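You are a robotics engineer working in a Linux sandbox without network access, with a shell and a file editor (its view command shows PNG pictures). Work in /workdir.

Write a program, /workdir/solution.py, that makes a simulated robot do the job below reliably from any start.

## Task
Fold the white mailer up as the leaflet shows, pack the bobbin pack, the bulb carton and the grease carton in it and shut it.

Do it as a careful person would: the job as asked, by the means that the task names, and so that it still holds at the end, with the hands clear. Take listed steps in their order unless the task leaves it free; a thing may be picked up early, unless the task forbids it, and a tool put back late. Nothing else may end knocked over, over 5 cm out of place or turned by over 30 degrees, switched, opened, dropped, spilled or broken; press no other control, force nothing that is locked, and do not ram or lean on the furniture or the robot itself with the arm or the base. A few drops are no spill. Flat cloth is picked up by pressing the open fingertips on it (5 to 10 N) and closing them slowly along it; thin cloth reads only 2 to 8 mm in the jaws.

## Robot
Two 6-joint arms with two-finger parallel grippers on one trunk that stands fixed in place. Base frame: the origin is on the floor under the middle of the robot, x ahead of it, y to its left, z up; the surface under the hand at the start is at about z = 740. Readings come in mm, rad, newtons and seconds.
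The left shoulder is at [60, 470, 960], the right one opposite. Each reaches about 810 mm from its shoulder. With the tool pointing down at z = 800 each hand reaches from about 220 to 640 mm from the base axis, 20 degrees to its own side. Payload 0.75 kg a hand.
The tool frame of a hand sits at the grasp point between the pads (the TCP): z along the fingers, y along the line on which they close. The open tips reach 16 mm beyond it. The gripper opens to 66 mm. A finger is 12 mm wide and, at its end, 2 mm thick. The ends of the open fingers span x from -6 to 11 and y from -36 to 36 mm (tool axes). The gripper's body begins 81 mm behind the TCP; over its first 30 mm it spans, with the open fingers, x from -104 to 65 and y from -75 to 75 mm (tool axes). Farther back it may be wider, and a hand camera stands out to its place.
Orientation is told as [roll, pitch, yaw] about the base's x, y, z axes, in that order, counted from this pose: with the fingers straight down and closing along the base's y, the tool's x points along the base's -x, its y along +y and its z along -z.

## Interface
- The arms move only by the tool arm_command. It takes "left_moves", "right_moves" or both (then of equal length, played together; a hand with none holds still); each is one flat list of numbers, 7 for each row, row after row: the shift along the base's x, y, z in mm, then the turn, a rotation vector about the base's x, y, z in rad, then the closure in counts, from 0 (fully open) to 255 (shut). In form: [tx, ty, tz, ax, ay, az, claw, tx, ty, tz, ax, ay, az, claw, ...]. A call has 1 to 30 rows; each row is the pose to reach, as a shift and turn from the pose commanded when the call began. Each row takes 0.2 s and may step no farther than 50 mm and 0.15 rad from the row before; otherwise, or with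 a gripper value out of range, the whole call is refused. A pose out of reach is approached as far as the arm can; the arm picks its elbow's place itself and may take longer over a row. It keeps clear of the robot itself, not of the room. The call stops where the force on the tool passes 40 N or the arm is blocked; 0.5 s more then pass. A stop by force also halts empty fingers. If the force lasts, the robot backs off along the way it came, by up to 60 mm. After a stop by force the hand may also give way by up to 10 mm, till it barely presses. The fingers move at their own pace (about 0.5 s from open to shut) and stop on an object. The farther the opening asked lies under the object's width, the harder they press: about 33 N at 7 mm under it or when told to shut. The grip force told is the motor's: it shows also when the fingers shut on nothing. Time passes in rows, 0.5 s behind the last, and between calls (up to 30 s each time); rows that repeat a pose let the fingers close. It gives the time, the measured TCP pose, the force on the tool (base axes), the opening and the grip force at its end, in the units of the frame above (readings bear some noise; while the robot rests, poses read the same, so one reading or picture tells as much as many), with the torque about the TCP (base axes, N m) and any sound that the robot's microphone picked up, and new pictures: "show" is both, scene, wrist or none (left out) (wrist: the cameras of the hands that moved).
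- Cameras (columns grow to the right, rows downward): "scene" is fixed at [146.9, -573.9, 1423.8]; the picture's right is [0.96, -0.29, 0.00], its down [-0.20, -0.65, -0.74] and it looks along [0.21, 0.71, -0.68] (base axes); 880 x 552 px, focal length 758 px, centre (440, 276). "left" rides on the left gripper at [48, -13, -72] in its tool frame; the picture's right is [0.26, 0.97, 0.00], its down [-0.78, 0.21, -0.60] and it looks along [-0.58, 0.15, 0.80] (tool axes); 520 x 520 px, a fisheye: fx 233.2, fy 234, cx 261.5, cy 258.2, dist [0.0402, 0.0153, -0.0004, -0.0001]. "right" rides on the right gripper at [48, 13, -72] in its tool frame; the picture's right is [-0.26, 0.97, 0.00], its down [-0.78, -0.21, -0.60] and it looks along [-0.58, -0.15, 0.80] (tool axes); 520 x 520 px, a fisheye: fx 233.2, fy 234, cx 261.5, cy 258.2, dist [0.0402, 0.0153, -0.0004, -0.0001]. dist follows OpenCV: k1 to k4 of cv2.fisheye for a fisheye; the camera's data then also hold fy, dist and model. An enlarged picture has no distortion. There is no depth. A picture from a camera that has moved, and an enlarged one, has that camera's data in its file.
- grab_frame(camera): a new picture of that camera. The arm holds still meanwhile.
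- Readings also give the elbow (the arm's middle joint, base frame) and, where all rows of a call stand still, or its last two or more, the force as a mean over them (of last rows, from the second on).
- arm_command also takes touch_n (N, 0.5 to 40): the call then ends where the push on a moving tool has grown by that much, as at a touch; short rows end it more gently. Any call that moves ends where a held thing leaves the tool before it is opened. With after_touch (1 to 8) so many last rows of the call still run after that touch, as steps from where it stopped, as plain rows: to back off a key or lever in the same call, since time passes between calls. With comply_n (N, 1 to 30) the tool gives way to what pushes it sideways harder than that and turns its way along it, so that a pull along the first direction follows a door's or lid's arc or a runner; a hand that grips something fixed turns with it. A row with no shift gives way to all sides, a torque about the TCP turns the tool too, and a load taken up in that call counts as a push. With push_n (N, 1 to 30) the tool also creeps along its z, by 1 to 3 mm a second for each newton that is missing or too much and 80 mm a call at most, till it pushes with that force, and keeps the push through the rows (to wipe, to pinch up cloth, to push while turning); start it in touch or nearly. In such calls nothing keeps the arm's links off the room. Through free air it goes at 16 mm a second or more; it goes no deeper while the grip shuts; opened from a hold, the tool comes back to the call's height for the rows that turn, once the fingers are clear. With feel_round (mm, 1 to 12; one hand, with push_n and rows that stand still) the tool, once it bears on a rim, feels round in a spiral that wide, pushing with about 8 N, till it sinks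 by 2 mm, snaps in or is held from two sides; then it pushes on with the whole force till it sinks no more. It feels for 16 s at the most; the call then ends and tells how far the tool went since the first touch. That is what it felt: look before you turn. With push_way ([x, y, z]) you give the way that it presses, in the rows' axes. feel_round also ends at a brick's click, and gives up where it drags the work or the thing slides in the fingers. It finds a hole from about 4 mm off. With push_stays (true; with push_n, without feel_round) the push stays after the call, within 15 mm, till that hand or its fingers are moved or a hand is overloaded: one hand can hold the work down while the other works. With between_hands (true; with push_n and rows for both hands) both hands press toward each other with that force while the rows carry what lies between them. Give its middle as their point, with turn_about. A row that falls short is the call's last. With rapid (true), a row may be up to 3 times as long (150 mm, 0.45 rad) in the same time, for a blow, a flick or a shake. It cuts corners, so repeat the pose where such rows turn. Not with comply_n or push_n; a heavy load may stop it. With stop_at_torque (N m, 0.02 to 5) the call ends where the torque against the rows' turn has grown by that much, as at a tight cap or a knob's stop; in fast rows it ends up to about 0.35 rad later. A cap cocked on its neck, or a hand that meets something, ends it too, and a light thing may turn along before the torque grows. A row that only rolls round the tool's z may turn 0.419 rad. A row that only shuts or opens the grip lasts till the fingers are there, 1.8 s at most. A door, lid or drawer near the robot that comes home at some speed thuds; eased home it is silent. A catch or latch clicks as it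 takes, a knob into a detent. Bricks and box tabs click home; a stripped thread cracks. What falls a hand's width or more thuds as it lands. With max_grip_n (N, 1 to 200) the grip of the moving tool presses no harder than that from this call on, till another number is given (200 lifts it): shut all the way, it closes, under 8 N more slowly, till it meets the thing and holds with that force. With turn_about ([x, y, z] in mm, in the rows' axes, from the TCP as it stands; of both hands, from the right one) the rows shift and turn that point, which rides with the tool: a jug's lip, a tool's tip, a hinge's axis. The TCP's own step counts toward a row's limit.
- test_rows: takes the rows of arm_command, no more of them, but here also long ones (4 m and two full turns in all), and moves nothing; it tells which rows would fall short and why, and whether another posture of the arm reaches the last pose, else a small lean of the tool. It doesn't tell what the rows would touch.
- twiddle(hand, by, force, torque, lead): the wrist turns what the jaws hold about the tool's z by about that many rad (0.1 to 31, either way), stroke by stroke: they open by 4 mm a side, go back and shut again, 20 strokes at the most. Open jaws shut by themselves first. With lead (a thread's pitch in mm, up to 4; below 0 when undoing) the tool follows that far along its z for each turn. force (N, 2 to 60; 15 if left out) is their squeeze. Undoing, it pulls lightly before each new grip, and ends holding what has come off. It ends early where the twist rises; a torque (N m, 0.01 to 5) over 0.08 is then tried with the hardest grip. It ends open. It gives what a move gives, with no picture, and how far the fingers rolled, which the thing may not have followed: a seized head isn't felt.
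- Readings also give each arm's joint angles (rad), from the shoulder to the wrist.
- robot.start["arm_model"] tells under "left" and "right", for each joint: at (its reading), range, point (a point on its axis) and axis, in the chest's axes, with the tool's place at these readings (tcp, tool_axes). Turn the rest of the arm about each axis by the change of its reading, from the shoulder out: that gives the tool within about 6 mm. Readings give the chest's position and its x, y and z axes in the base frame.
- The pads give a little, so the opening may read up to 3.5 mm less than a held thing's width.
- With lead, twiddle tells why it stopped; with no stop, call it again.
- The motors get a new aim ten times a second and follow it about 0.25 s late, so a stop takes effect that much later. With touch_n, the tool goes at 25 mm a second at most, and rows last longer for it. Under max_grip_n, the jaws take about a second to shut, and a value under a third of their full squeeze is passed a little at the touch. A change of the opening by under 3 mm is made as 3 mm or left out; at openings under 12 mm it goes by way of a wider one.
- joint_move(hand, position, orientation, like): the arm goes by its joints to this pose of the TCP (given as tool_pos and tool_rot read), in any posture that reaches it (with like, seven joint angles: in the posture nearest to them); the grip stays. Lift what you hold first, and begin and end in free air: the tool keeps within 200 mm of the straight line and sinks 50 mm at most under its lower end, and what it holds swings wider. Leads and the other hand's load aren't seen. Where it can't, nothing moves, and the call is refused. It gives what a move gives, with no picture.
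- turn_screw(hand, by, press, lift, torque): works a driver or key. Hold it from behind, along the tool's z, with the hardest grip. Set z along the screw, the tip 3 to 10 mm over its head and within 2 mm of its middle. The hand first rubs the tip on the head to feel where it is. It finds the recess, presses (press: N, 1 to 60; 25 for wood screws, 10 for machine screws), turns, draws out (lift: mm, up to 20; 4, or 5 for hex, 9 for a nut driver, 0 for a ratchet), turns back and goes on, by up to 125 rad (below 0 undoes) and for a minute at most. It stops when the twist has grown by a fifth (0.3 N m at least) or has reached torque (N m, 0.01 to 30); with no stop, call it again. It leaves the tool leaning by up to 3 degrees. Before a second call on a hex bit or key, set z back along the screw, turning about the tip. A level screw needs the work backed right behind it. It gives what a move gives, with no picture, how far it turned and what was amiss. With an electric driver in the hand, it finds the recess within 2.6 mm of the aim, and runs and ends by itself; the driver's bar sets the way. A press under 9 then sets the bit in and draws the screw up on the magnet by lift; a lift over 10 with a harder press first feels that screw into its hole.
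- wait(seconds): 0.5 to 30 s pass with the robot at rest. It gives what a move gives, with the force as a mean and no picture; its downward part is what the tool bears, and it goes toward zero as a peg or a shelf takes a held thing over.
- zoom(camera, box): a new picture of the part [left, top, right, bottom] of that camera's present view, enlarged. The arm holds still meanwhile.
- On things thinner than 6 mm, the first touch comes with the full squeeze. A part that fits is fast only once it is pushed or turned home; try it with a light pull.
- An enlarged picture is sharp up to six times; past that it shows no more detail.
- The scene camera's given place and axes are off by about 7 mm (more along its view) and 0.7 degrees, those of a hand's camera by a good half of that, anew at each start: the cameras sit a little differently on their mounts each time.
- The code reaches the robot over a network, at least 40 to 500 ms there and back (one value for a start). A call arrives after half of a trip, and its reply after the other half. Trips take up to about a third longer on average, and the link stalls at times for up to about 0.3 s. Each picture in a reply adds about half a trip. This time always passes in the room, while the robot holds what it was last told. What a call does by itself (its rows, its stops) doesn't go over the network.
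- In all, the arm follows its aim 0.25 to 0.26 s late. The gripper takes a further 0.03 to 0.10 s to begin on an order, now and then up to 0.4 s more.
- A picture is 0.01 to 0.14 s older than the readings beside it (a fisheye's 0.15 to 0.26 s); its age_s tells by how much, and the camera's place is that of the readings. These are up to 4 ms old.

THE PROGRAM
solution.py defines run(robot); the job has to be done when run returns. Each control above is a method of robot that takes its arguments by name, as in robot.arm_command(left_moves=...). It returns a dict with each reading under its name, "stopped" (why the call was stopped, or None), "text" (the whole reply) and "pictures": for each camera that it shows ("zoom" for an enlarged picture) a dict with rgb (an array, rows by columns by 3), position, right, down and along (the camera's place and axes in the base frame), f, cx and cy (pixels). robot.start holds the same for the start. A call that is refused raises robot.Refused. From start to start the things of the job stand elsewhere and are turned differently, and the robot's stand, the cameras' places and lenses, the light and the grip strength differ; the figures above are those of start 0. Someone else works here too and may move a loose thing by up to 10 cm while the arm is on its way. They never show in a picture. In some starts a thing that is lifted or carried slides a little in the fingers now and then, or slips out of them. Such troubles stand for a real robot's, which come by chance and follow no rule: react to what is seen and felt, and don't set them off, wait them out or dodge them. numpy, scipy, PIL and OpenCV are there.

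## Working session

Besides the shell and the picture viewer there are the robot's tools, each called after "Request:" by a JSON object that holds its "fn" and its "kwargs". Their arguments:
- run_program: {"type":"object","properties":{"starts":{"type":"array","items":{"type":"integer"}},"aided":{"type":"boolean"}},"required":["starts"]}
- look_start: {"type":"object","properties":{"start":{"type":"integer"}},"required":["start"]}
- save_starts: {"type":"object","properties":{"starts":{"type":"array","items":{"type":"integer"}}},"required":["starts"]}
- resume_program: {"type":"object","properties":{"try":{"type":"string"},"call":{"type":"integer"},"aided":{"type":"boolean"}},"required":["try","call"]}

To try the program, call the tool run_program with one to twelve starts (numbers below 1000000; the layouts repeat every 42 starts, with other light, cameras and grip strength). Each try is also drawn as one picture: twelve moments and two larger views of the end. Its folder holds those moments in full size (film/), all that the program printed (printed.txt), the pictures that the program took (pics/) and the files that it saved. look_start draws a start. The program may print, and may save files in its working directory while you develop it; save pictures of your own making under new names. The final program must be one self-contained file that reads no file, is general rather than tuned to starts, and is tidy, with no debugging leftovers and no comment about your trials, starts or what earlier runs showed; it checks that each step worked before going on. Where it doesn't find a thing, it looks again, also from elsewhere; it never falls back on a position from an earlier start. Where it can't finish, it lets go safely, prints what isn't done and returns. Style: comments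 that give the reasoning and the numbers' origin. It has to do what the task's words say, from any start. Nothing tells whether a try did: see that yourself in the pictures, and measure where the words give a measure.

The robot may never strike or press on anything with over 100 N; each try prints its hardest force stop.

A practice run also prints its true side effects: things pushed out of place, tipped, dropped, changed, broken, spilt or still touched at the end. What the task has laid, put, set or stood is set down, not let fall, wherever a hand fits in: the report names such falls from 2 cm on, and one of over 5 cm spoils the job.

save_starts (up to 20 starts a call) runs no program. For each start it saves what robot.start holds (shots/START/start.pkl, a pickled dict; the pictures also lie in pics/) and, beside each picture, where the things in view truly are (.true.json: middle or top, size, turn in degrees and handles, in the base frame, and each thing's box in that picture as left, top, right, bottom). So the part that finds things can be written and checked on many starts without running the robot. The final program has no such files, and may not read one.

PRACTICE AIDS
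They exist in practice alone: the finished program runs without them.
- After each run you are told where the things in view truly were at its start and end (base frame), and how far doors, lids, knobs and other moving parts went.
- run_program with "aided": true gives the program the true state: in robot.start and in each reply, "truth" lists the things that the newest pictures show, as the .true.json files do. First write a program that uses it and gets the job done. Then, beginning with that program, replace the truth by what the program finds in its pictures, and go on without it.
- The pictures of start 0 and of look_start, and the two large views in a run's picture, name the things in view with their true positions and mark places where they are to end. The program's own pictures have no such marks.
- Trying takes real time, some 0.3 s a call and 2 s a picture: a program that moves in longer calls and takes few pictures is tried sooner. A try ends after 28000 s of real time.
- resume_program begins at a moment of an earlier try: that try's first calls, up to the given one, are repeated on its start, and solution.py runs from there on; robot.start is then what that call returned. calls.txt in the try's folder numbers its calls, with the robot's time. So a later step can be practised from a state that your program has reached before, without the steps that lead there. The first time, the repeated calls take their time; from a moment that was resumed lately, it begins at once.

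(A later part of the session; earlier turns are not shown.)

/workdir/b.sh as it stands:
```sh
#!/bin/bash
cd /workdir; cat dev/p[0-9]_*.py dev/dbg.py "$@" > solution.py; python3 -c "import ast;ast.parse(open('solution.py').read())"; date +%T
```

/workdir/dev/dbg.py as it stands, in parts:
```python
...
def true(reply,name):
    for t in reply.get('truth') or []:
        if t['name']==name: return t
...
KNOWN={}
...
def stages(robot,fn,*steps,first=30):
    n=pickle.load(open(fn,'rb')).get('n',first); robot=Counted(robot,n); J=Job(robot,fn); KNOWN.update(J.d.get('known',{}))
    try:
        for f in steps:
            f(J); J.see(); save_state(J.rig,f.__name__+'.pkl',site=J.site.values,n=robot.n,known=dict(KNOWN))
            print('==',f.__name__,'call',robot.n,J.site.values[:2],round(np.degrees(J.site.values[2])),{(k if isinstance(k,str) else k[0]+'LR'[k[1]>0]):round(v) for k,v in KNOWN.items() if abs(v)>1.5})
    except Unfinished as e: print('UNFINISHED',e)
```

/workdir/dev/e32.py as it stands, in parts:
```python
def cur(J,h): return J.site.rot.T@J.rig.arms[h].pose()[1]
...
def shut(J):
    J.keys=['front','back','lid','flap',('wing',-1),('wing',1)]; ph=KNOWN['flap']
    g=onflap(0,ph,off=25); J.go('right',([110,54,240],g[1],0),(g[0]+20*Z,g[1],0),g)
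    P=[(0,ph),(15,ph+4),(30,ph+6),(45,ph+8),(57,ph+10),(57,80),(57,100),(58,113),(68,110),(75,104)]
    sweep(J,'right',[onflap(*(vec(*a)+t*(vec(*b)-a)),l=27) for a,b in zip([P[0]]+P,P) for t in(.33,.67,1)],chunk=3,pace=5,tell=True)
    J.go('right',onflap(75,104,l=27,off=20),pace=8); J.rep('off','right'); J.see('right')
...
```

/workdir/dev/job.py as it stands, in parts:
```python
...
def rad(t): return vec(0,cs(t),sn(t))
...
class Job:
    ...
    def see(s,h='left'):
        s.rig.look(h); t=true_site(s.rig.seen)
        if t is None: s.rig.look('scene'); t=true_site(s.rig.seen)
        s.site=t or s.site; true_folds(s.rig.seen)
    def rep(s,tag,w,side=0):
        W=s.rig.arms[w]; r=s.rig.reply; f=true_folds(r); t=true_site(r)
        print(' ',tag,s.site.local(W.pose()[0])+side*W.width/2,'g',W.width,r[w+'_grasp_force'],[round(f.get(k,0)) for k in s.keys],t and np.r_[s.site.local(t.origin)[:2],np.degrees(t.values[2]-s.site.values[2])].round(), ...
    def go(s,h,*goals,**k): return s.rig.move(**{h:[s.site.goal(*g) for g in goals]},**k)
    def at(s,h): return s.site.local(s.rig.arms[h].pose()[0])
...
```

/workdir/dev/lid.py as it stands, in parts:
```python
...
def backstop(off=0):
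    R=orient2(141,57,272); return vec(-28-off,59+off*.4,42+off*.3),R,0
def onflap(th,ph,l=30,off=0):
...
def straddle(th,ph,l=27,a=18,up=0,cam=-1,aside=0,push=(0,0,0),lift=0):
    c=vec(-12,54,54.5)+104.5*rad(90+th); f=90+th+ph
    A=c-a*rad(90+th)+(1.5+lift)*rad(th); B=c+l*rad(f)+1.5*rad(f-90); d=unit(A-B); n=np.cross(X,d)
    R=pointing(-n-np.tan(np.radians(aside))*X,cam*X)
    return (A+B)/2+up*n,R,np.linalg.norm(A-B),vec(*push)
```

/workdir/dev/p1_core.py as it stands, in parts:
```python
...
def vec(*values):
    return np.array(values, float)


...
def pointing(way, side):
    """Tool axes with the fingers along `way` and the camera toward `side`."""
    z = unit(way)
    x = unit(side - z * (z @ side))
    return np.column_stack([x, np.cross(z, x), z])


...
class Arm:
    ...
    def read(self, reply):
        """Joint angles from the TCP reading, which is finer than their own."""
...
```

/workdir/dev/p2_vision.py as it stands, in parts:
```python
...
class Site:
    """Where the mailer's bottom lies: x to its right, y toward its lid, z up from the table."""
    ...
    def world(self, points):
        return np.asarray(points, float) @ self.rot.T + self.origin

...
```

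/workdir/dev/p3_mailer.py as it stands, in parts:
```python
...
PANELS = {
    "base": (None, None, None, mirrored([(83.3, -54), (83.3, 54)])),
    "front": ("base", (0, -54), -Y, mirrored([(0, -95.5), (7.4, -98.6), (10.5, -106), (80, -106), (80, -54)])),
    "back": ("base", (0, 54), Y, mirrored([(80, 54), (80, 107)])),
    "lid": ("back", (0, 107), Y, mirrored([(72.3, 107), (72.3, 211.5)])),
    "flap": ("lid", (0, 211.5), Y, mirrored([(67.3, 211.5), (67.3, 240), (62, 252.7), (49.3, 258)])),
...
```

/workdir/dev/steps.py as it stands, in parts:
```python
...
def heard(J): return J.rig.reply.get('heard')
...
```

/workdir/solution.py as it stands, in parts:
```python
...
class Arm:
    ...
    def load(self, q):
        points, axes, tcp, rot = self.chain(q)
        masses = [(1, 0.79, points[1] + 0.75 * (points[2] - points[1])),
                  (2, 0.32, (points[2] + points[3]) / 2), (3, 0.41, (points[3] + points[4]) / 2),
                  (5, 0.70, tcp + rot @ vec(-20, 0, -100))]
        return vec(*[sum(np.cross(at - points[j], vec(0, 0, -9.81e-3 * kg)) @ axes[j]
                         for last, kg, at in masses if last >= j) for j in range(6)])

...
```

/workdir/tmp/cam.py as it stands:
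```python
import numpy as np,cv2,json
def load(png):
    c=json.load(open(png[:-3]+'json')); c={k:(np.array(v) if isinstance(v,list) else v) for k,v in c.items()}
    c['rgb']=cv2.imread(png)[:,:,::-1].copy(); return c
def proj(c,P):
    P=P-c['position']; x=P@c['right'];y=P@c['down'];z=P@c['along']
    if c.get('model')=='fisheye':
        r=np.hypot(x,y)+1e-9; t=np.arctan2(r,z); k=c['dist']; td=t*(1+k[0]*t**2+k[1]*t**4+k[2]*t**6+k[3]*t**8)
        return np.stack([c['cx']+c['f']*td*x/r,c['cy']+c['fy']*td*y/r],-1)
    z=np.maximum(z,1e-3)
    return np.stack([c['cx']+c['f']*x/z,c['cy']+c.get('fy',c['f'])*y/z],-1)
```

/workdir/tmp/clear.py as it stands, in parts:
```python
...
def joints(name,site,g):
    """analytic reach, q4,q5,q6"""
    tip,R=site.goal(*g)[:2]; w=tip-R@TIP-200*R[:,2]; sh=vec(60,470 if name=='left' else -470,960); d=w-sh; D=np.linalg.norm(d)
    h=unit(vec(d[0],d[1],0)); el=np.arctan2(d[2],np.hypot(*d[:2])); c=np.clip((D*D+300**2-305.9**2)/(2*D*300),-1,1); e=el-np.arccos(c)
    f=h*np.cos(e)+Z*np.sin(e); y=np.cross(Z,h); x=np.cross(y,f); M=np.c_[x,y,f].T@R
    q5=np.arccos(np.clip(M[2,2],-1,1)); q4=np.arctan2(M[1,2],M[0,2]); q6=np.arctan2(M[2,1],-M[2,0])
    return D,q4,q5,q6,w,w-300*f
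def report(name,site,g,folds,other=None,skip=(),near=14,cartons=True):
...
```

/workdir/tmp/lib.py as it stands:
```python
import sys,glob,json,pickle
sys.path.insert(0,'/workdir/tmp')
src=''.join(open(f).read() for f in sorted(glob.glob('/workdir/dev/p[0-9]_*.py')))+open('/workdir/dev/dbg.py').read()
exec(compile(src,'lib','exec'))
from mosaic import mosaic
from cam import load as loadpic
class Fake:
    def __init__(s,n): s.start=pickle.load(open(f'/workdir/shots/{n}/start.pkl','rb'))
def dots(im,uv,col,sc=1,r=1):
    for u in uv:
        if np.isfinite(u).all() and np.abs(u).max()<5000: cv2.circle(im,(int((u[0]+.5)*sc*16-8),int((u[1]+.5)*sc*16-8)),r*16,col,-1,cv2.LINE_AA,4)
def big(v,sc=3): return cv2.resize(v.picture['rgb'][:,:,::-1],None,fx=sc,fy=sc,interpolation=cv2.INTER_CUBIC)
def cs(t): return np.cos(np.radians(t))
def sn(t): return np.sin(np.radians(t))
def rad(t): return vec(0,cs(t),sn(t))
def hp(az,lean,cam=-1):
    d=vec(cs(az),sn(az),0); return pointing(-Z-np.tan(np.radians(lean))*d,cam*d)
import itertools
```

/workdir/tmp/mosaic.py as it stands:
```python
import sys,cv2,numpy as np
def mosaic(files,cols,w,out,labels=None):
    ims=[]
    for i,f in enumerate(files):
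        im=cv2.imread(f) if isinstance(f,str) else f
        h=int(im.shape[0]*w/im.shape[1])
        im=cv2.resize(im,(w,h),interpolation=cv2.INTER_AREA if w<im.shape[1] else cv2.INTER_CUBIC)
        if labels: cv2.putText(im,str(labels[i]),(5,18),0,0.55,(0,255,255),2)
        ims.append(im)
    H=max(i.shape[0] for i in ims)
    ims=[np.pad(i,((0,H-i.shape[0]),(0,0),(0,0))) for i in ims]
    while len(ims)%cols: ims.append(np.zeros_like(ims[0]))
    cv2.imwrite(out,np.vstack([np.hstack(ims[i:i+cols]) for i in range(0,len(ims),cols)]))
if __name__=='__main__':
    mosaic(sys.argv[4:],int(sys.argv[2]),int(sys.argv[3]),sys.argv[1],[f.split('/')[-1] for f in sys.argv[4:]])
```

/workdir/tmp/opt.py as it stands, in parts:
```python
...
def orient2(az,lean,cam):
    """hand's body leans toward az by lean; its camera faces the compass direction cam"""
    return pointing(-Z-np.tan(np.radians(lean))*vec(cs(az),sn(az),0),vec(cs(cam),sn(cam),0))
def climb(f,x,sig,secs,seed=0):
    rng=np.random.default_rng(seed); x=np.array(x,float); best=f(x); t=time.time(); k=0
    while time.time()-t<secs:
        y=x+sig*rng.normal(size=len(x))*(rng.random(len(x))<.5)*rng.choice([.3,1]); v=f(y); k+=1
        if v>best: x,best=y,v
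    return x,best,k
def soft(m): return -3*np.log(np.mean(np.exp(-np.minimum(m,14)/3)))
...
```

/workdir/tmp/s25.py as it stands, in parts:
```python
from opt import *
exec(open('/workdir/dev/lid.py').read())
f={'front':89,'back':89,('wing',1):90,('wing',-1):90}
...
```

Request:
{"fn": "resume_program", "kwargs": {"try": "078_start39", "call": 396, "aided": true}}

```text
start 39: the program ran to its end; ended at 921 s after 0 calls; force stops 0; side effects: none; picture: runs/079_start39/film.png
truly, at the start (base frame, mm): white mailer middle [320.0, 115.0, 741.0], turned -90.0 degrees; bobbin pack middle [511.0, -94.0, 748.0], turned -104.0 degrees; white mailer inside top [324.0, 115.0, 743.0], turned -90.0 degrees; bulb carton middle [423.0, -125.0, 753.0], turned 169.0 degrees; grease carton middle [324.0, -195.0, 750.0], turned -52.0 degrees; white mailer left back ear middle [399.0, 219.0, 741.0], turned to 0.0 degrees (shut 90.0, open 0.0); white mailer back wall middle [400.0, 115.0, 741.0], turned to -0.0 degrees (shut 90.0, open 0.0); white mailer left outer wall middle [319.0, 225.0, 741.0], turned to -0.0 degrees (shut 90.0, open 0.0); white mailer left lid wing middle [480.0, 207.0, 741.0], turned to 0.0 degrees (shut 90.0, open 0.0); white mailer left wall top middle [319.0, 255.0, 741.0], turned to 0.0 degrees (shut 90.0, open 0.0); white mailer lid middle [479.0, 115.0, 741.0], turned to -0.0 degrees (shut 90.0, open 0.0); white mailer left inner wall middle [319.0, 284.0, 741.0], turned to 0.0 degrees (shut 90.0, open 0.0); white mailer left front ear middle [240.0, 218.0, 741.0], turned to -0.0 degrees (shut 90.0, open 0.0); white mailer front wall middle [239.0, 115.0, 741.0], turned to -0.0 degrees (shut 90.0, open 0.0); white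 mailer right back ear middle [399.0, 12.0, 741.0], turned to 0.0 degrees (shut 90.0, open 0.0); white mailer right lid wing middle [480.0, 24.0, 741.0], turned to 0.0 degrees (shut 90.0, open 0.0)
truly, at the end (base frame, mm): white mailer middle [376.0, 18.0, 741.0], turned -91.0 degrees; bobbin pack middle [380.0, 16.0, 751.0], turned -89.0 degrees; white mailer inside top [380.0, 18.0, 743.0], turned -91.0 degrees; bulb carton middle [384.0, -31.0, 756.0], turned 88.0 degrees; grease carton middle [376.0, 64.0, 753.0], turned 90.0 degrees; white mailer right lid wing middle [383.0, -55.0, 829.0], turned to 86.7 degrees (shut 90.0, open 0.0); white mailer right wall top middle [375.0, -62.0, 795.0], turned to 86.5 degrees (shut 90.0, open 0.0); white mailer left lid wing middle [385.0, 89.0, 829.0], turned to 91.3 degrees (shut 90.0, open 0.0); white mailer left wall top middle [377.0, 98.0, 795.0], turned to 87.8 degrees (shut 90.0, open 0.0); white mailer right outer wall middle [375.0, -65.0, 768.0], turned to 89.5 degrees (shut 90.0, open 0.0); white mailer right inner wall middle [375.0, -58.0, 769.0], turned to 92.7 degrees (shut 90.0, open 0.0); white mailer left outer wall middle [377.0, 102.0, 768.0], turned to 89.5 degrees (shut 90.0, open 0.0); white mailer tuck flap middle [350.0, 18.0, 888.0], turned to 44.0 degrees (shut 90.0, open 0.0); white mailer left inner wall middle [377.0, 94.0, 769.0], turned to 91.4 degrees (shut 90.0, open 0.0); white mailer lid middle [401.0, 18.0, 839.0], turned to 31.2 degrees (shut 90.0, open 0.0); white mailer front wall middle [322.0, 19.0, 768.0], turned to 89.6 degrees (shut 90.0, open 0.0)
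truly, parts that move: white mailer left back ear turns from 90 (shut) to 0 (open) degrees: 0 at the start, 0 to 0 on the way, 0 at the end; white mailer back wall turns from 90 (shut) to 0 (open) degrees: -0 at the start, -0 to 91.5 on the way, 91.2 at the end; white mailer left outer wall turns from 90 (shut) to 0 (open) degrees: -0 at the start, -0 to 89.5 on the way, 89.5 at the end; white mailer left lid wing turns from 90 (shut) to 0 (open) degrees: 0 at the start, 0 to 91.4 on the way, 91.3 at the end; white mailer left wall top turns from 90 (shut) to 0 (open) degrees: 0 at the start, 0 to 87.8 on the way, 87.8 at the end; white mailer lid turns from 90 (shut) to 0 (open) degrees: -0 at the start, -1.8 to 55.3 on the way, 31.2 at the end; white mailer left inner wall turns from 90 (shut) to 0 (open) degrees: 0 at the start, 0 to 91.4 on the way, 91.4 at the end; white mailer left front ear turns from 90 (shut) to 0 (open) degrees: -0 at the start, -0 to -0 on the way, -0 at the end
UNFINISHED the left arm's joints do not allow the pose at [448.  29. 782.]
```

```bash
cd /workdir/tmp && cat > s26.py <<'E'
from opt import *
exec(open('/workdir/dev/lid.py').read())
f={'front':89,'back':90,('wing',1):90,('wing',-1):90,'flap':50}
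for s_ in(-1,1):
    for k in('front ear','back ear','outer','top','inner'): f[k,s_]=90
site=Site(380,15,np.radians(-90))
def ev(x,v=False):
    g=(vec(-12,59,40),orient2(*x),0); o=report('left',site,g,{**f,'lid':30},other=straddle(50,50,cam=1,aside=10)[:3],cartons=False,near=20)
    if v: print(np.round(x),np.round(joints('left',site,g)[:4],1),o[:5])
    return soft(np.array([m for m,_ in o]))
for x in((141,57,272),(150,55,30),(150,55,90),(150,55,180),(145,60,330)):
    x,b,k=climb(ev,x,vec(6,6,20),6); ev(x,True)
E
python3 s26.py | sed 's/np.float64//g' | cut -c1-330
```

```text
[142.  54. 286.] [577.6  -0.9   1.4  -0.3] [((2.619475936084363), 'f+@21-back:4'), ((3.6986416761081955), 'reach:578'), ((4.173565946268397), 'f+@27-lid:7'), ((5.859733855406344), "f+@54-('wing', -1):12"), ((6.889820235608191), 'other:54')]
[142.  61.  51.] [578.6  -1.1   1.5  -2.7] [((1.1772278403189635), 'f+@21-lid:3'), ((1.19761374495625), 'f+@21-back:3'), ((3.2032719631567943), 'reach:579'), ((4.11438589338821), 'other:48'), ((6.260912706868648), 'rail-table:16')]
[142.  61.  52.] [578.6  -1.1   1.5  -2.7] [((1.1958067749268944), 'f+@21-lid:3'), ((1.2306111391990706), 'f+@21-back:3'), ((3.1781994208755577), 'reach:579'), ((4.053132105306936), 'other:48'), ((6.401724567423848), 'rail-table:16')]
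[145.  61. 235.] [574.   -1.1   1.4   0.4] [((3.721453560877801), 'f-@21-back:5'), ((3.8023340130959125), 'f-@21-lid:6'), ((3.989635157631543), 'other:48'), ((5.490761489793556), 'reach:574'), ((6.160168357918739), 'rail-table:16')]
[142.  54. 286.] [579.3  -1.    1.4  -0.3] [((2.808344630573252), 'f+@21-back:5'), ((2.8320672385727335), 'reach:579'), ((4.424279024889424), 'f+@27-lid:7'), ((6.232449791532502), "f+@54-('wing', -1):12"), ((7.556451278149897), 'other:55')]
```

```bash
cd /workdir && sed -i 's/orient2(141,57,272)/orient2(146,61,235)/' dev/lid.py && sed -i 's/bs(72)/bs(67)/g' dev/e36.py && ./b.sh dev/job.py dev/steps.py dev/lid.py dev/e32.py dev/e36.py
```

```text
04:08:09
```

Request:
{"fn": "resume_program", "kwargs": {"try": "078_start39", "call": 396, "aided": true}}

```text
start 39: the program ran to its end; ended at 959 s after 20 calls; force stops 0; side effects: parcel back is still touched; parcel lid is still touched; parcel flap is still touched; picture: runs/080_start39/film.png
truly, at the start (base frame, mm): white mailer middle [320.0, 115.0, 741.0], turned -90.0 degrees; bobbin pack middle [511.0, -94.0, 748.0], turned -104.0 degrees; white mailer inside top [324.0, 115.0, 743.0], turned -90.0 degrees; bulb carton middle [423.0, -125.0, 753.0], turned 169.0 degrees; grease carton middle [324.0, -195.0, 750.0], turned -52.0 degrees; white mailer left back ear middle [399.0, 219.0, 741.0], turned to 0.0 degrees (shut 90.0, open 0.0); white mailer back wall middle [400.0, 115.0, 741.0], turned to -0.0 degrees (shut 90.0, open 0.0); white mailer left outer wall middle [319.0, 225.0, 741.0], turned to -0.0 degrees (shut 90.0, open 0.0); white mailer left lid wing middle [480.0, 207.0, 741.0], turned to 0.0 degrees (shut 90.0, open 0.0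); white mailer left wall top middle [319.0, 255.0, 741.0], turned to 0.0 degrees (shut 90.0, open 0.0); white mailer lid middle [479.0, 115.0, 741.0], turned to -0.0 degrees (shut 90.0, open 0.0); white mailer left inner wall middle [319.0, 284.0, 741.0], turned to 0.0 degrees (shut 90.0, open 0.0); white mailer left front ear middle [240.0, 218.0, 741.0], turned to -0.0 degrees (shut 90.0, open 0.0); white mailer front wall middle [239.0, 115.0, 741.0], turned to -0.0 degrees (shut 90.0, open 0.0); white mailer right back ear middle [399.0, 12.0, 741.0], turned to 0.0 degrees (shut 90.0, open 0.0); white mailer right lid wing middle [480.0, 24.0, 741.0], turned to 0.0 degrees (shut 90.0, open 0.0)
truly, at the end (base frame, mm): white mailer middle [368.0, 18.0, 741.0], turned -86.0 degrees; bobbin pack middle [372.0, 16.0, 751.0], turned -85.0 degrees; bulb carton middle [382.0, -34.0, 756.0], turned 94.0 degrees; grease carton middle [366.0, 67.0, 753.0], turned 92.0 degrees; white mailer tuck flap middle [326.0, 15.0, 802.0], turned to 121.2 degrees (shut 90.0, open 0.0); white mailer back wall middle [421.0, 22.0, 768.0], turned to 91.4 degrees (shut 90.0, open 0.0); white mailer lid middle [371.0, 18.0, 810.0], turned to 71.9 degrees (shut 90.0, open 0.0); white mailer front wall middle [314.0, 14.0, 768.0], turned to 89.7 degrees (shut 90.0, open 0.0); white mailer left lid wing middle [359.0, 89.0, 791.0], turned to 91.2 degrees (shut 90.0, open 0.0); white mailer left back ear middle [392.0, 100.0, 766.0], turned to 89.5 degrees (shut 90.0, open 0.0); white mailer left wall top middle [363.0, 98.0, 795.0], turned to 87.8 degrees (shut 90.0, open 0.0); white mailer right lid wing middle [369.0, -54.0, 791.0], turned to 88.2 degrees (shut 90.0, open 0.0); white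 mailer left inner wall middle [363.0, 94.0, 769.0], turned to 91.4 degrees (shut 90.0, open 0.0); white mailer right wall top middle [374.0, -62.0, 795.0], turned to 86.4 degrees (shut 90.0, open 0.0); white mailer left outer wall middle [362.0, 102.0, 768.0], turned to 89.5 degrees (shut 90.0, open 0.0); white mailer right inner wall middle [373.0, -58.0, 769.0], turned to 92.8 degrees (shut 90.0, open 0.0)
truly, parts that move: white mailer left back ear turns from 90 (shut) to 0 (open) degrees: 0 at the start, 0 to 89.5 on the way, 89.5 at the end; white mailer back wall turns from 90 (shut) to 0 (open) degrees: -0 at the start, -0 to 91.4 on the way, 91.4 at the end; white mailer left outer wall turns from 90 (shut) to 0 (open) degrees: -0 at the start, -0 to 89.5 on the way, 89.5 at the end; white mailer left lid wing turns from 90 (shut) to 0 (open) degrees: 0 at the start, 0 to 91.3 on the way, 91.2 at the end; white mailer left wall top turns from 90 (shut) to 0 (open) degrees: 0 at the start, 0 to 87.8 on the way, 87.8 at the end; white mailer lid turns from 90 (shut) to 0 (open) degrees: -0 at the start, -0 to 71.9 on the way, 71.9 at the end; white mailer left inner wall turns from 90 (shut) to 0 (open) degrees: 0 at the start, 0 to 91.4 on the way, 91.4 at the end; white mailer left front ear turns from 90 (shut) to 0 (open) degrees: -0 at the start, -0 to -0 on the way, -0 at the end
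  stop [-11.7  55.8  42.9] g 0.0 26.0 [90, 91, 31, 44, 91, 87] [ 0. -4.  1.] 
  stop [-10.8  60.   42.9] g 0.0 26.0 [90, 91, 31, 44, 91, 87] [0. 0. 0.] 
  0 [0.8 0.2 6.7] [0.6 0.1 4.7] [-12.8 -21.1 122.3] g 41.9 0.1 [90, 91, 48, 48, 91, 87] [-1.  0.  0.] 
  3 [-0.9 -0.7  0.9] [-0.1 -0.4  5.3] [-11.1 -39.2 102.1] g 41.9 0.1 [90, 91, 57, 47, 91, 88] [0. 0. 0.] 
  0 [-13.2  61.5  43.3] [ 0.9 -1.  -0.9] [1.2 4.  5.2] [-13.8 -41.2  91.9] g 36.5 1.1 [90, 91, 63, 57, 91, 88] [-2.  1.  0.] 
  3 [-13.2  62.1  43.4] [ 1.7 -2.5 -1.9] [2.4 6.1 6. ] [-13.6 -35.3  95.3] g 31.4 1.3 [90, 91, 60, 81, 91, 88] [-2.  2.  0.] 
  6 [-13.9  62.1  45.6] [ 3.  -4.  -4.4] [3.5 5.4 4.5] [-13.6 -27.7  97.2] g 26.2 1.4 [90, 91, 57, 109, 91, 88] [-2.  2.  1.] 
  9 [-14.6  60.4  37.2] [ 4.8 -4.2 -1. ] [2.3 4.4 6.3] [-10.3 -27.9  90.9] g 26.2 0.9 [90, 91, 60, 116, 91, 88] [0. 1. 3.] 
  12 [-9.3 61.  43.9] [ 2.9 -4.9 -2.3] [0.2 1.3 5.7] [ -9.  -29.4  84. ] g 26.2 0.3 [90, 91, 64, 117, 91, 88] [0. 1. 3.] 
  15 [-10.2  56.3  43.3] [ 1.6 -2.3 -3.2] [-2.2 -2.4  6.9] [ -8.5 -33.   69. ] g 28.8 4.0 [90, 91, 72, 122, 91, 88] [-0. -3.  4.] 
== shut call 416 [368.  18.] -86 {'front': 90, 'back': 91, 'front earL': 90, 'back earL': 90, 'outerL': 90, 'topL': 88, 'innerL': 91, 'back earR': 90, 'outerR': 90, 'topR': 86, 'innerR': 93, 'lid': 72, 'flap': 121, 'wingL': 91, 'wingR': 88, 'front earR': 90}
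```

```bash
cd /workdir && cp runs/080_start39/shut.pkl dev/ && cat > dev/e37.py <<'E'
def press(J):
    J.keys=['front','back','lid','flap',('wing',-1),('wing',1)]; h='right'; W=J.rig.arms[h]
    A=lambda th,a=20:vec(-10,54,54.5)+(104.5-a)*rad(90+th)+1.5*rad(th)
    def P(th,gap,lean,F=0,up=0):
        R=pointing(-vec(.18,-np.tan(np.radians(lean)),1),X); d=R[:,1]*np.sign(R[1,1]); return A(th)-d*gap/2+up*Z,R,gap,-F*Z
    J.go('left',(J.at('left')+vec(-4,4,0),cur(J,'left'),0),backstop(40))
    J.go(h,P(73,36,25),P(74,46,5),P(75,46,-12),pace=4,touching=True); J.rep('opened',h); print(heard(J))
    for th in (80,85,90): J.go(h,P(th,46,-12,2),pace=4,touching=True); J.rep(th,h); print(heard(J),W.force)
    for F in (5,10,15): J.go(h,P(91,46,-12,F),pace=4,touching=True); J.rep(F,h); print(heard(J),W.force)
    J.robot.wait(seconds=5)
    J.go(h,P(90,46,-12),P(90,46,-12,up=40),pace=4); J.rep('free',h); J.go(h,([120,-30,150],cur(J,h),46)); J.see(h)
    for _ in range(3): J.robot.wait(seconds=20); J.see(h); print(KNOWN['lid'],KNOWN['flap'])
    J.go('left',([-200,90,150],cur(J,'left'),0))
def run(robot): stages(robot,'/workdir/dev/shut.pkl',press)
E
./b.sh dev/job.py dev/steps.py dev/lid.py dev/e32.py dev/e37.py
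```

```text
04:10:00
```

Request:
{"fn": "resume_program", "kwargs": {"try": "080_start39", "call": 416, "aided": true}}

```text
start 39: the program ran to its end; ended at 1050 s after 20 calls; force stops 0; side effects: none; picture: runs/081_start39/film.png
truly, at the start (base frame, mm): white mailer middle [320.0, 115.0, 741.0], turned -90.0 degrees; bobbin pack middle [511.0, -94.0, 748.0], turned -104.0 degrees; white mailer inside top [324.0, 115.0, 743.0], turned -90.0 degrees; bulb carton middle [423.0, -125.0, 753.0], turned 169.0 degrees; grease carton middle [324.0, -195.0, 750.0], turned -52.0 degrees; white mailer left back ear middle [399.0, 219.0, 741.0], turned to 0.0 degrees (shut 90.0, open 0.0); white mailer back wall middle [400.0, 115.0, 741.0], turned to -0.0 degrees (shut 90.0, open 0.0); white mailer left outer wall middle [319.0, 225.0, 741.0], turned to -0.0 degrees (shut 90.0, open 0.0); white mailer left lid wing middle [480.0, 207.0, 741.0], turned to 0.0 degrees (shut 90.0, open 0.0); white mailer left wall top middle [319.0, 255.0, 741.0], turned to 0.0 degrees (shut 90.0, open 0.0); white mailer lid middle [479.0, 115.0, 741.0], turned to -0.0 degrees (shut 90.0, open 0.0); white mailer left inner wall middle [319.0, 284.0, 741.0], turned to 0.0 degrees (shut 90.0, open 0.0); white mailer left front ear middle [240.0, 218.0, 741.0], turned to -0.0 degrees (shut 90.0, open 0.0); white mailer front wall middle [239.0, 115.0, 741.0], turned to -0.0 degrees (shut 90.0, open 0.0); white mailer right back ear middle [399.0, 12.0, 741.0], turned to 0.0 degrees (shut 90.0, open 0.0); white mailer right lid wing middle [480.0, 24.0, 741.0], turned to 0.0 degrees (shut 90.0, open 0.0)
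truly, at the end (base frame, mm): white mailer right wall top middle [371.0, -63.0, 795.0], turned to 86.4 degrees (shut 90.0, open 0.0); white mailer right lid wing middle [371.0, -55.0, 773.0], turned to 88.8 degrees (shut 90.0, open 0.0); white mailer right outer wall middle [371.0, -66.0, 768.0], turned to 89.5 degrees (shut 90.0, open 0.0); white mailer right inner wall middle [371.0, -59.0, 769.0], turned to 92.8 degrees (shut 90.0, open 0.0); white mailer lid middle [367.0, 17.0, 792.0], turned to 91.5 degrees (shut 90.0, open 0.0); white mailer front wall middle [312.0, 14.0, 768.0], turned to 89.3 degrees (shut 90.0, open 0.0); white mailer left wall top middle [361.0, 97.0, 795.0], turned to 87.8 degrees (shut 90.0, open 0.0); white mailer back wall middle [420.0, 20.0, 768.0], turned to 91.1 degrees (shut 90.0, open 0.0); white mailer left outer wall middle [361.0, 100.0, 768.0], turned to 89.5 degrees (shut 90.0, open 0.0); white mailer left inner wall middle [362.0, 93.0, 769.0], turned to 91.4 degrees (shut 90.0, open 0.0); white mailer left lid wing middle [362.0, 89.0, 773.0], turned to 91.2 degrees (shut 90.0, open 0.0); mailer leaflet middle [805.0, 119.0, 873.0], turned -86.0 degrees
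truly, parts that move: white mailer left back ear turns from 90 (shut) to 0 (open) degrees: 0 at the start, 0 to 89.5 on the way, 89.5 at the end; white mailer back wall turns from 90 (shut) to 0 (open) degrees: -0 at the start, -0 to 91.4 on the way, 91.1 at the end; white mailer left outer wall turns from 90 (shut) to 0 (open) degrees: -0 at the start, -0 to 89.5 on the way, 89.5 at the end; white mailer left lid wing turns from 90 (shut) to 0 (open) degrees: 0 at the start, 0 to 91.3 on the way, 91.2 at the end; white mailer left wall top turns from 90 (shut) to 0 (open) degrees: 0 at the start, 0 to 87.8 on the way, 87.8 at the end; white mailer lid turns from 90 (shut) to 0 (open) degrees: -0 at the start, -0 to 91.5 on the way, 91.5 at the end; white mailer left inner wall turns from 90 (shut) to 0 (open) degrees: 0 at the start, 0 to 91.4 on the way, 91.4 at the end; white mailer left front ear turns from 90 (shut) to 0 (open) degrees: -0 at the start, -0 to -0 on the way, -0 at the end
  opened [ -9.6 -48.1  76.3] g 45.1 0.1 [90, 91, 78, 99, 91, 88] [ 1. -1. -1.] 
None
  80 [ -9.7 -49.6  69.1] g 45.1 0.4 [90, 91, 83, 96, 91, 89] [ 1. -2. -1.] 
None [1.8 2.7 5.5]
  85 [ -9.4 -50.7  61.2] g 45.1 0.7 [89, 91, 89, 90, 91, 89] [ 1. -2. -1.] 
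None [2.1 0.3 4.8]
  90 [ -9.7 -50.2  58. ] g 44.5 0.1 [89, 91, 91, 88, 91, 89] [ 1. -2. -1.] 
None [ 2.3  0.8 12.1]
  5 [ -9.8 -50.1  57.9] g 44.5 0.1 [89, 91, 91, 88, 91, 89] [ 1. -2. -1.] 
None [ 5.1  4.3 14.8]
  10 [ -9.8 -50.2  57.9] g 44.5 0.0 [89, 91, 91, 88, 91, 89] [ 1. -2. -1.] 
None [ 2.1  1.  15.2]
  15 [ -9.7 -50.8  58.1] g 46.7 0.0 [89, 91, 92, 88, 91, 89] [ 1. -2. -1.] 
None [-3.4 -8.1 17.1]
  free [ -9.  -54.7  92.3] g 47.4 0.1 [89, 91, 92, 88, 91, 89] [ 1. -2. -1.] 
91.5 88.0
91.5 88.0
91.5 88.0
== press call 436 [366.  17.] -87 {'front': 89, 'back': 91, 'front earL': 90, 'back earL': 90, 'outerL': 90, 'topL': 88, 'innerL': 91, 'back earR': 90, 'outerR': 90, 'topR': 86, 'innerR': 93, 'lid': 92, 'flap': 88, 'wingL': 91, 'wingR': 89, 'front earR': 90}
```

View /workdir/runs/081_start39/film.png

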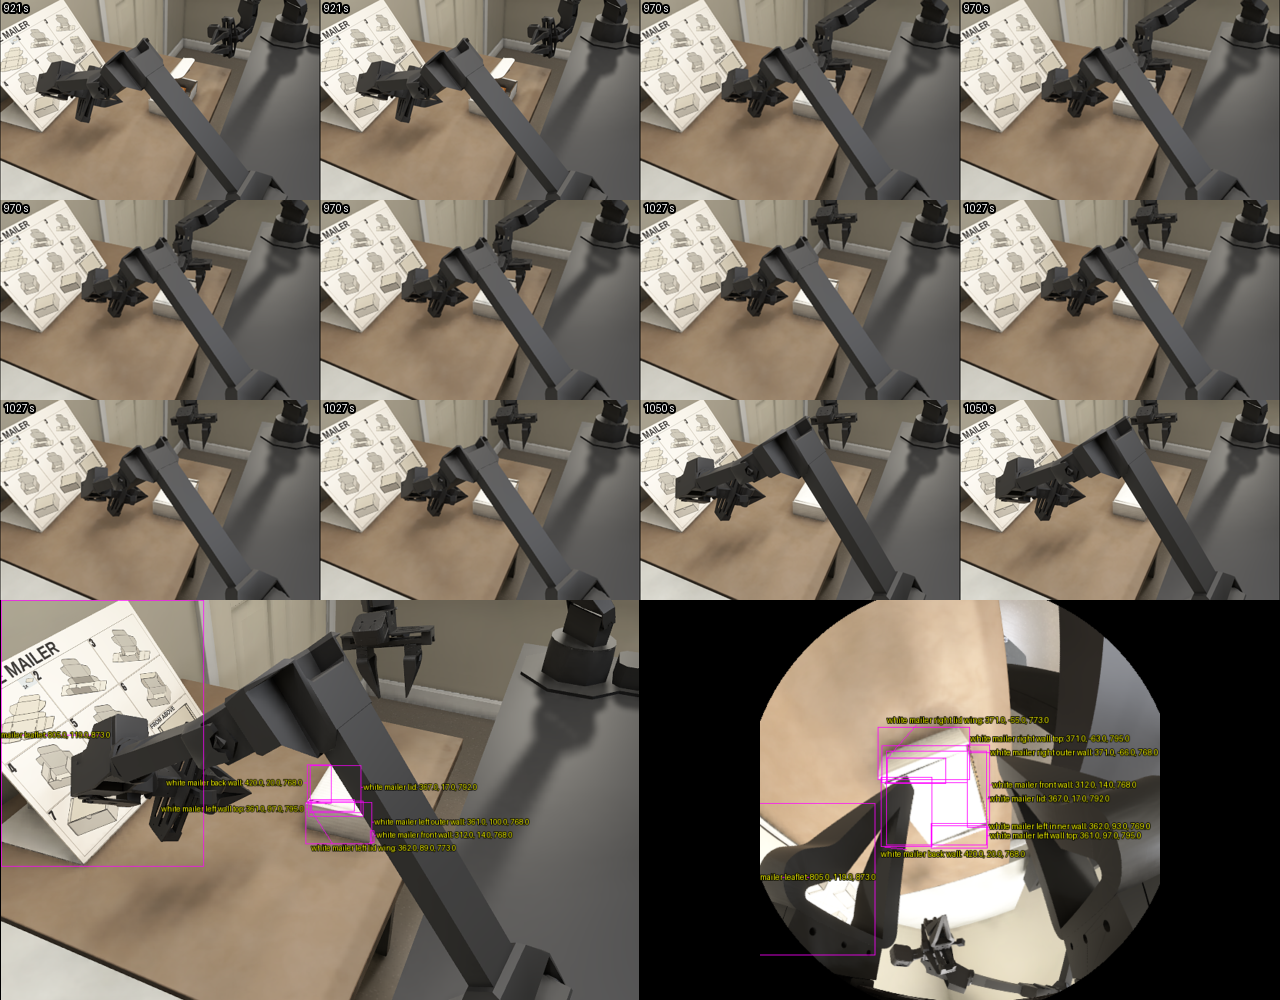

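```bash
cd /workdir && cp runs/081_start39/press.pkl dev/; cat tmp/s20.py; sed -n '/^def wing/,$p' runs/031_start39/solution.py; cat runs/031_start39/printed.txt | cut -c1-200; ls shots/3 shots/3/pics; python3 -c "
import json;d=json.load(open('shots/3/pics/'+[f for f in __import__('os').listdir('shots/3/pics') if 'scene.true' in f][0]));print([ (t['name']) for t in (d if isinstance(d,list) else d['things'])])"
```

```text
from lib import *
from cam import proj
ims=[]
for n in range(42):
    c=loadpic(f'/workdir/shots/{n}/pics/000_scene.png'); s=.2
    xs=np.arange(850,100,-1/s); ys=np.arange(600,-400,-1/s); P=np.stack([*np.meshgrid(xs,ys,indexing='ij'),np.full((len(xs),len(ys)),740.)],-1)
    uv=proj(c,P).astype('f4'); im=cv2.remap(cv2.GaussianBlur(c['rgb'][:,:,::-1],(0,0),1),uv[...,0],uv[...,1],cv2.INTER_LINEAR)
    for x in (181,400,600): cv2.line(im,(0,int((850-x)*s)),(199,int((850-x)*s)),(0,0,255) if x<200 else (255,100,0),1)
    cv2.line(im,(120,0),(120,150),(255,100,0),1); ims.append(im)
mosaic(ims,7,200,'m.png',list(range(42)))
def wing(J):
    J.keys=[('wing',-1),'back','lid']; J.see()
    J.go('right',([120,50,100],leaning(20,0,-X),66)); J.go('left',([-150,60,100],leaning(0,0,-Y),60))
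    J.hold('right',50,120,32); J.see()
    G,side=J.lift('left',vec(-72.3,165,0),-X,43.4,-Y,top=50)
    J.go('left',*[G(42,a,40,dz=-d) for a,d in ((25,13),(35,13),(45,13),(60,14),(75,17),(90,22))],pace=6,touching=True); J.rep('90',"left",side)
    J.see(); R=leaning(0,0,-Y); p=vec(-72.3,168,18)
    J.go('left',(p,R,20),(p,R,0),(p,R,0),pace=6,touching=True); J.rep('pinch','left')
def backA(J):
    J.keys=[('wing',-1),'back','lid']
    p0=J.at('right'); J.go('right',(p0+12*Z,leaning(32,0,-X),66),pace=6); J.hold('right',162,0,25,up=25)
    def A(th,gap=0):
        el=np.interp(th,(0,45,80,100,112),(90,115,128,136,140)); return folded('lid',(-72.3,168,18),{'back':th}),pointing(-rad(el),rad(el+90)),gap
    for t0,t1 in ((0,40),(40,80),(80,112)):
        J.go('left',*[A(t) for t in np.linspace(t0,t1,6)],pace=12,touching=True,max_grip_n=10); J.rep(t1,'left')
    J.robot.wait(seconds=10)
    p,R,_=A(112); J.go('left',(p,R,30),(p,R,30),(p-40*R[:,2],R,30),max_grip_n=200); J.rep('free','left')
    J.go('left',([-200,20,150],leaning(-20,0,-Y),0))
def backB(J):
    J.keys=[('wing',-1),'back','lid',('back ear',-1)]
    def B(th,off=0):
        lam=np.interp(th,(60,90,130,172),(35,30,25,20)); el=np.interp(th,(60,90,130,172),(33,45,65,80))
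        b=-np.sin(np.radians(lam))*X+np.cos(np.radians(lam))*rad(el)
        return vec(-60,54,1.5)+43*rad(th)+4*rad(th-90)+off*b,pointing(-b,X)@about(Z,250),0
    J.go('left',([-200,160,110],B(50)[1],0),B(45,70),B(45))
    for t0,t1 in ((50,90),(90,130),(130,176)):
        J.go('left',*[B(t) for t in np.linspace(t0,t1,6)],pace=8,touching=True); J.rep(t1,'left')
    J.rig.look('scene')
    J.go('left',*[B(t) for t in np.linspace(170,70,10)],B(70,70),pace=15); J.rep('free','left')
def run(robot): stages(robot,'/workdir/dev/st39.pkl',wing,backA,backB)
  stair -6 [-0.7 -1.3 -1.3]
  down [-123.2  165.8   -1.3] g 65.9 1.5 [0, 0, 0] [0. 0.] 
  in [-115.6  170.5   -1.5] g 27.2 2.7 [0, 0, 0] [-1.  1.] 
  eased [-115.2  170.9    3.2] g 25.0 3.4 [6, 0, 0] [-1.  1.] 
  top [-93.1 170.9  37.5] g 21.8 1.9 [62, 0, 0] [-1.  1.] 
  off [-123.9  164.8    3.7] g 40.0 0.1 [30, 0, 0] [-1.  1.] 
  90 [-81.1 167.7  18.7] g 40.3 0.7 [72, 0, 0] [-1.  1.] 
  pinch [-73.8 167.7  18.1] g 1.9 33.0 [90, 0, 0] [0. 0.] 
== wing call 50 [321. 116.] -91 {'wingL': 90}
  40 [-77.  135.5  87. ] g 2.2 11.6 [78, 12, 10] [ -0.7 -15. ] 
  80 [-80.9  67.5 120.6] g 2.6 12.0 [79, 44, 12] [ -3.5 -31.1] 
  112 [-84.8   4.6 101.6] g 2.6 10.3 [86, 69, 26] [ -4.4 -32.1] 
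  free [-72.7 -35.2 125.1] g 30.4 0.0 [52, 32, 26] [ -4.4 -32.1] 
== backA call 61 [290. 121.] -82 {'back': 32, 'lid': 26, 'wingL': 52}
  90 [-59.7  61.1  43.8] g 0.0 25.3 [52, 74, 12, 0] [-1.  -6.9] 
  130 [-58.8  32.7  36. ] g 0.0 25.9 [52, 91, 13, 0] [ -1.9 -20.9] 
  176 [-57.4  17.3   8.3] g 0.0 25.6 [52, 107, 18, 0] [ -2.5 -32. ] 
  free [-95.1 113.5  72.4] g 0.0 26.3 [52, 53, 13, 0] [ -2.8 -33.9] 
== backB call 69 [256. 119.] -72 {'back': 53, 'lid': 13, 'wingL': 52}
shots/3:
pics
start.pkl

shots/3/pics:
000_left.json
000_left.png
000_left.true.json
000_right.json
000_right.png
000_right.true.json
000_scene.json
000_scene.png
000_scene.true.json
['white mailer', 'bobbin pack', 'white mailer inside', 'bulb carton', 'grease carton', 'white mailer front wall', 'white mailer left front ear', 'white mailer right front ear', 'white mailer left outer wall', 'white mailer right outer wall', 'white mailer left wall top', 'white mailer back wall', 'white mailer right wall top', 'white mailer left inner wall', 'white mailer left back ear', 'white mailer right inner wall']
```

```bash
cd /workdir/tmp && cat > s27.py <<'E'
from lib import *
from cam import proj
ims=[]
for n in range(42):
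    c=loadpic(f'/workdir/shots/{n}/pics/000_scene.png'); s=.25
    xs=np.arange(850,100,-1/s); ys=np.arange(600,-400,-1/s); P=np.stack([*np.meshgrid(xs,ys,indexing='ij'),np.full((len(xs),len(ys)),740.)],-1)
    uv=proj(c,P).astype('f4'); im=cv2.remap(cv2.GaussianBlur(c['rgb'][:,:,::-1],(0,0),1),uv[...,0],uv[...,1],cv2.INTER_LINEAR)
    for x in (181,400,600): cv2.line(im,(0,int((850-x)*s)),(249,int((850-x)*s)),(0,0,255) if x<200 else (255,100,0),1)
    cv2.line(im,(150,0),(150,190),(255,100,0),1)
    T={t['name']:t for k in('scene','left','right') for t in json.load(open(f'/workdir/shots/{n}/pics/000_{k}.true.json'))}
    px=lambda p:(int((600-p[1])*s),int((850-p[0])*s))
    if 'white mailer' in T:
        t=T['white mailer']; st=Site(*t['centre'][:2],np.radians(t['yaw']))
        for k,v in PANELS.items(): cv2.polylines(im,[np.array([px(st.world([*p,0])) for p in v[3]])],True,(0,160,0),1)
    ims.append(im)
    L=T.get('mailer leaflet'); 
    if L: print(n,L['centre'],L['yaw'],L['size'],end=' | ')
mosaic(ims,7,250,'m.png',list(range(42)))
E
python3 s27.py
```

```text
Traceback (most recent call last):
  File "/workdir/tmp/s27.py", line 10, in <module>
    T={t['name']:t for k in('scene','left','right') for t in json.load(open(f'/workdir/shots/{n}/pics/000_{k}.true.json'))}
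       ~^^^^^^^^
TypeError: string indices must be integers, not 'str'
```

View /workdir/tmp/m.png

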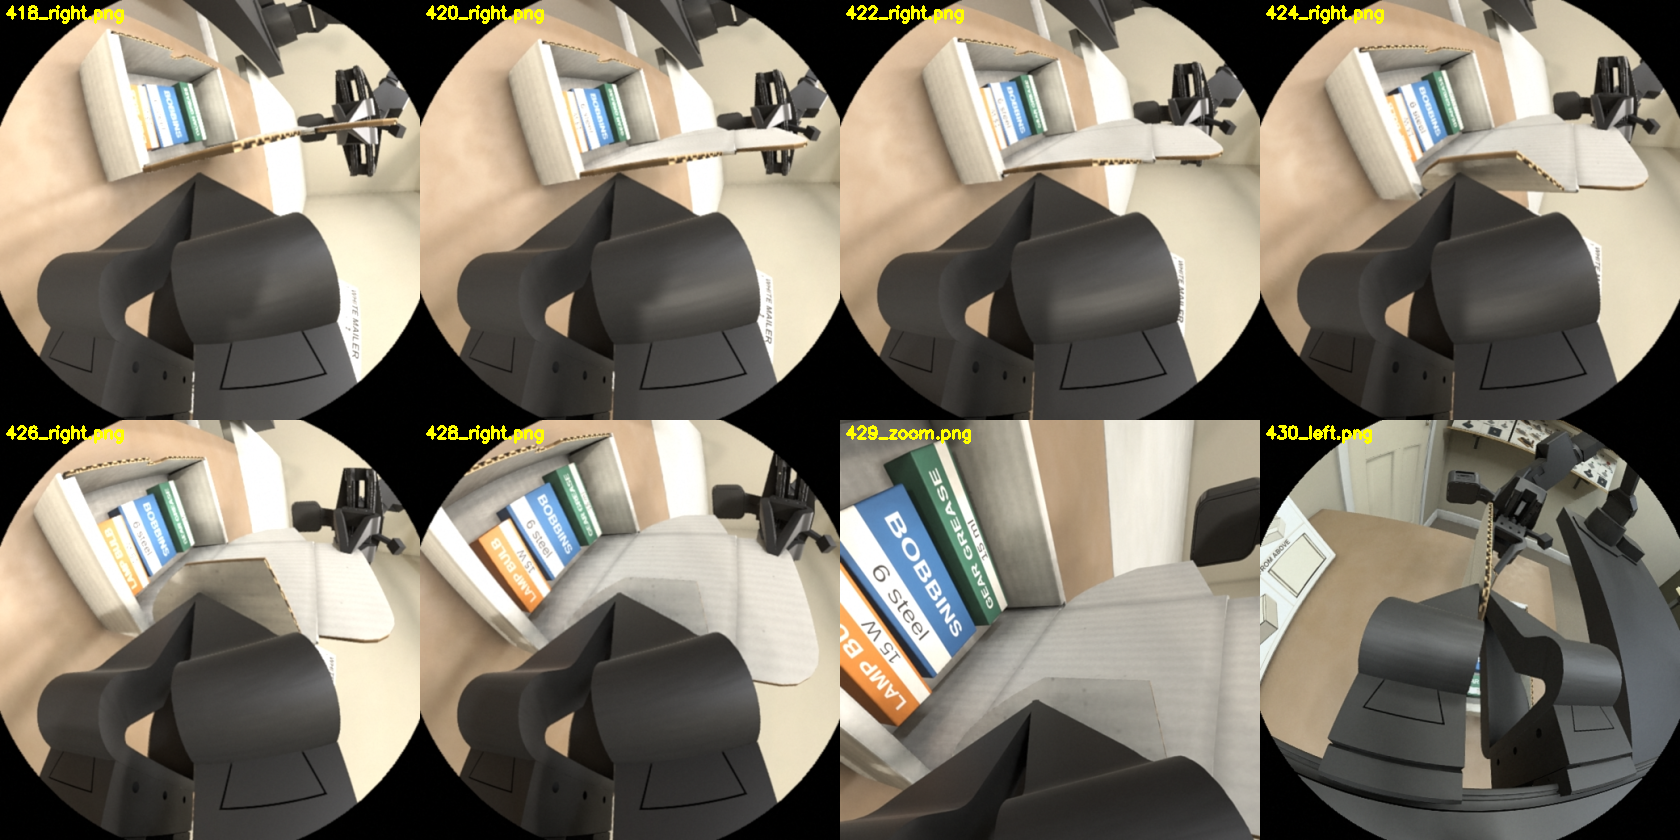

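```bash
cd /workdir/tmp && sed -i "s/000_{k}.true.json'))}/000_{k}.true.json'))['things']}/" s27.py && python3 s27.py
```

```text
(no output)
```

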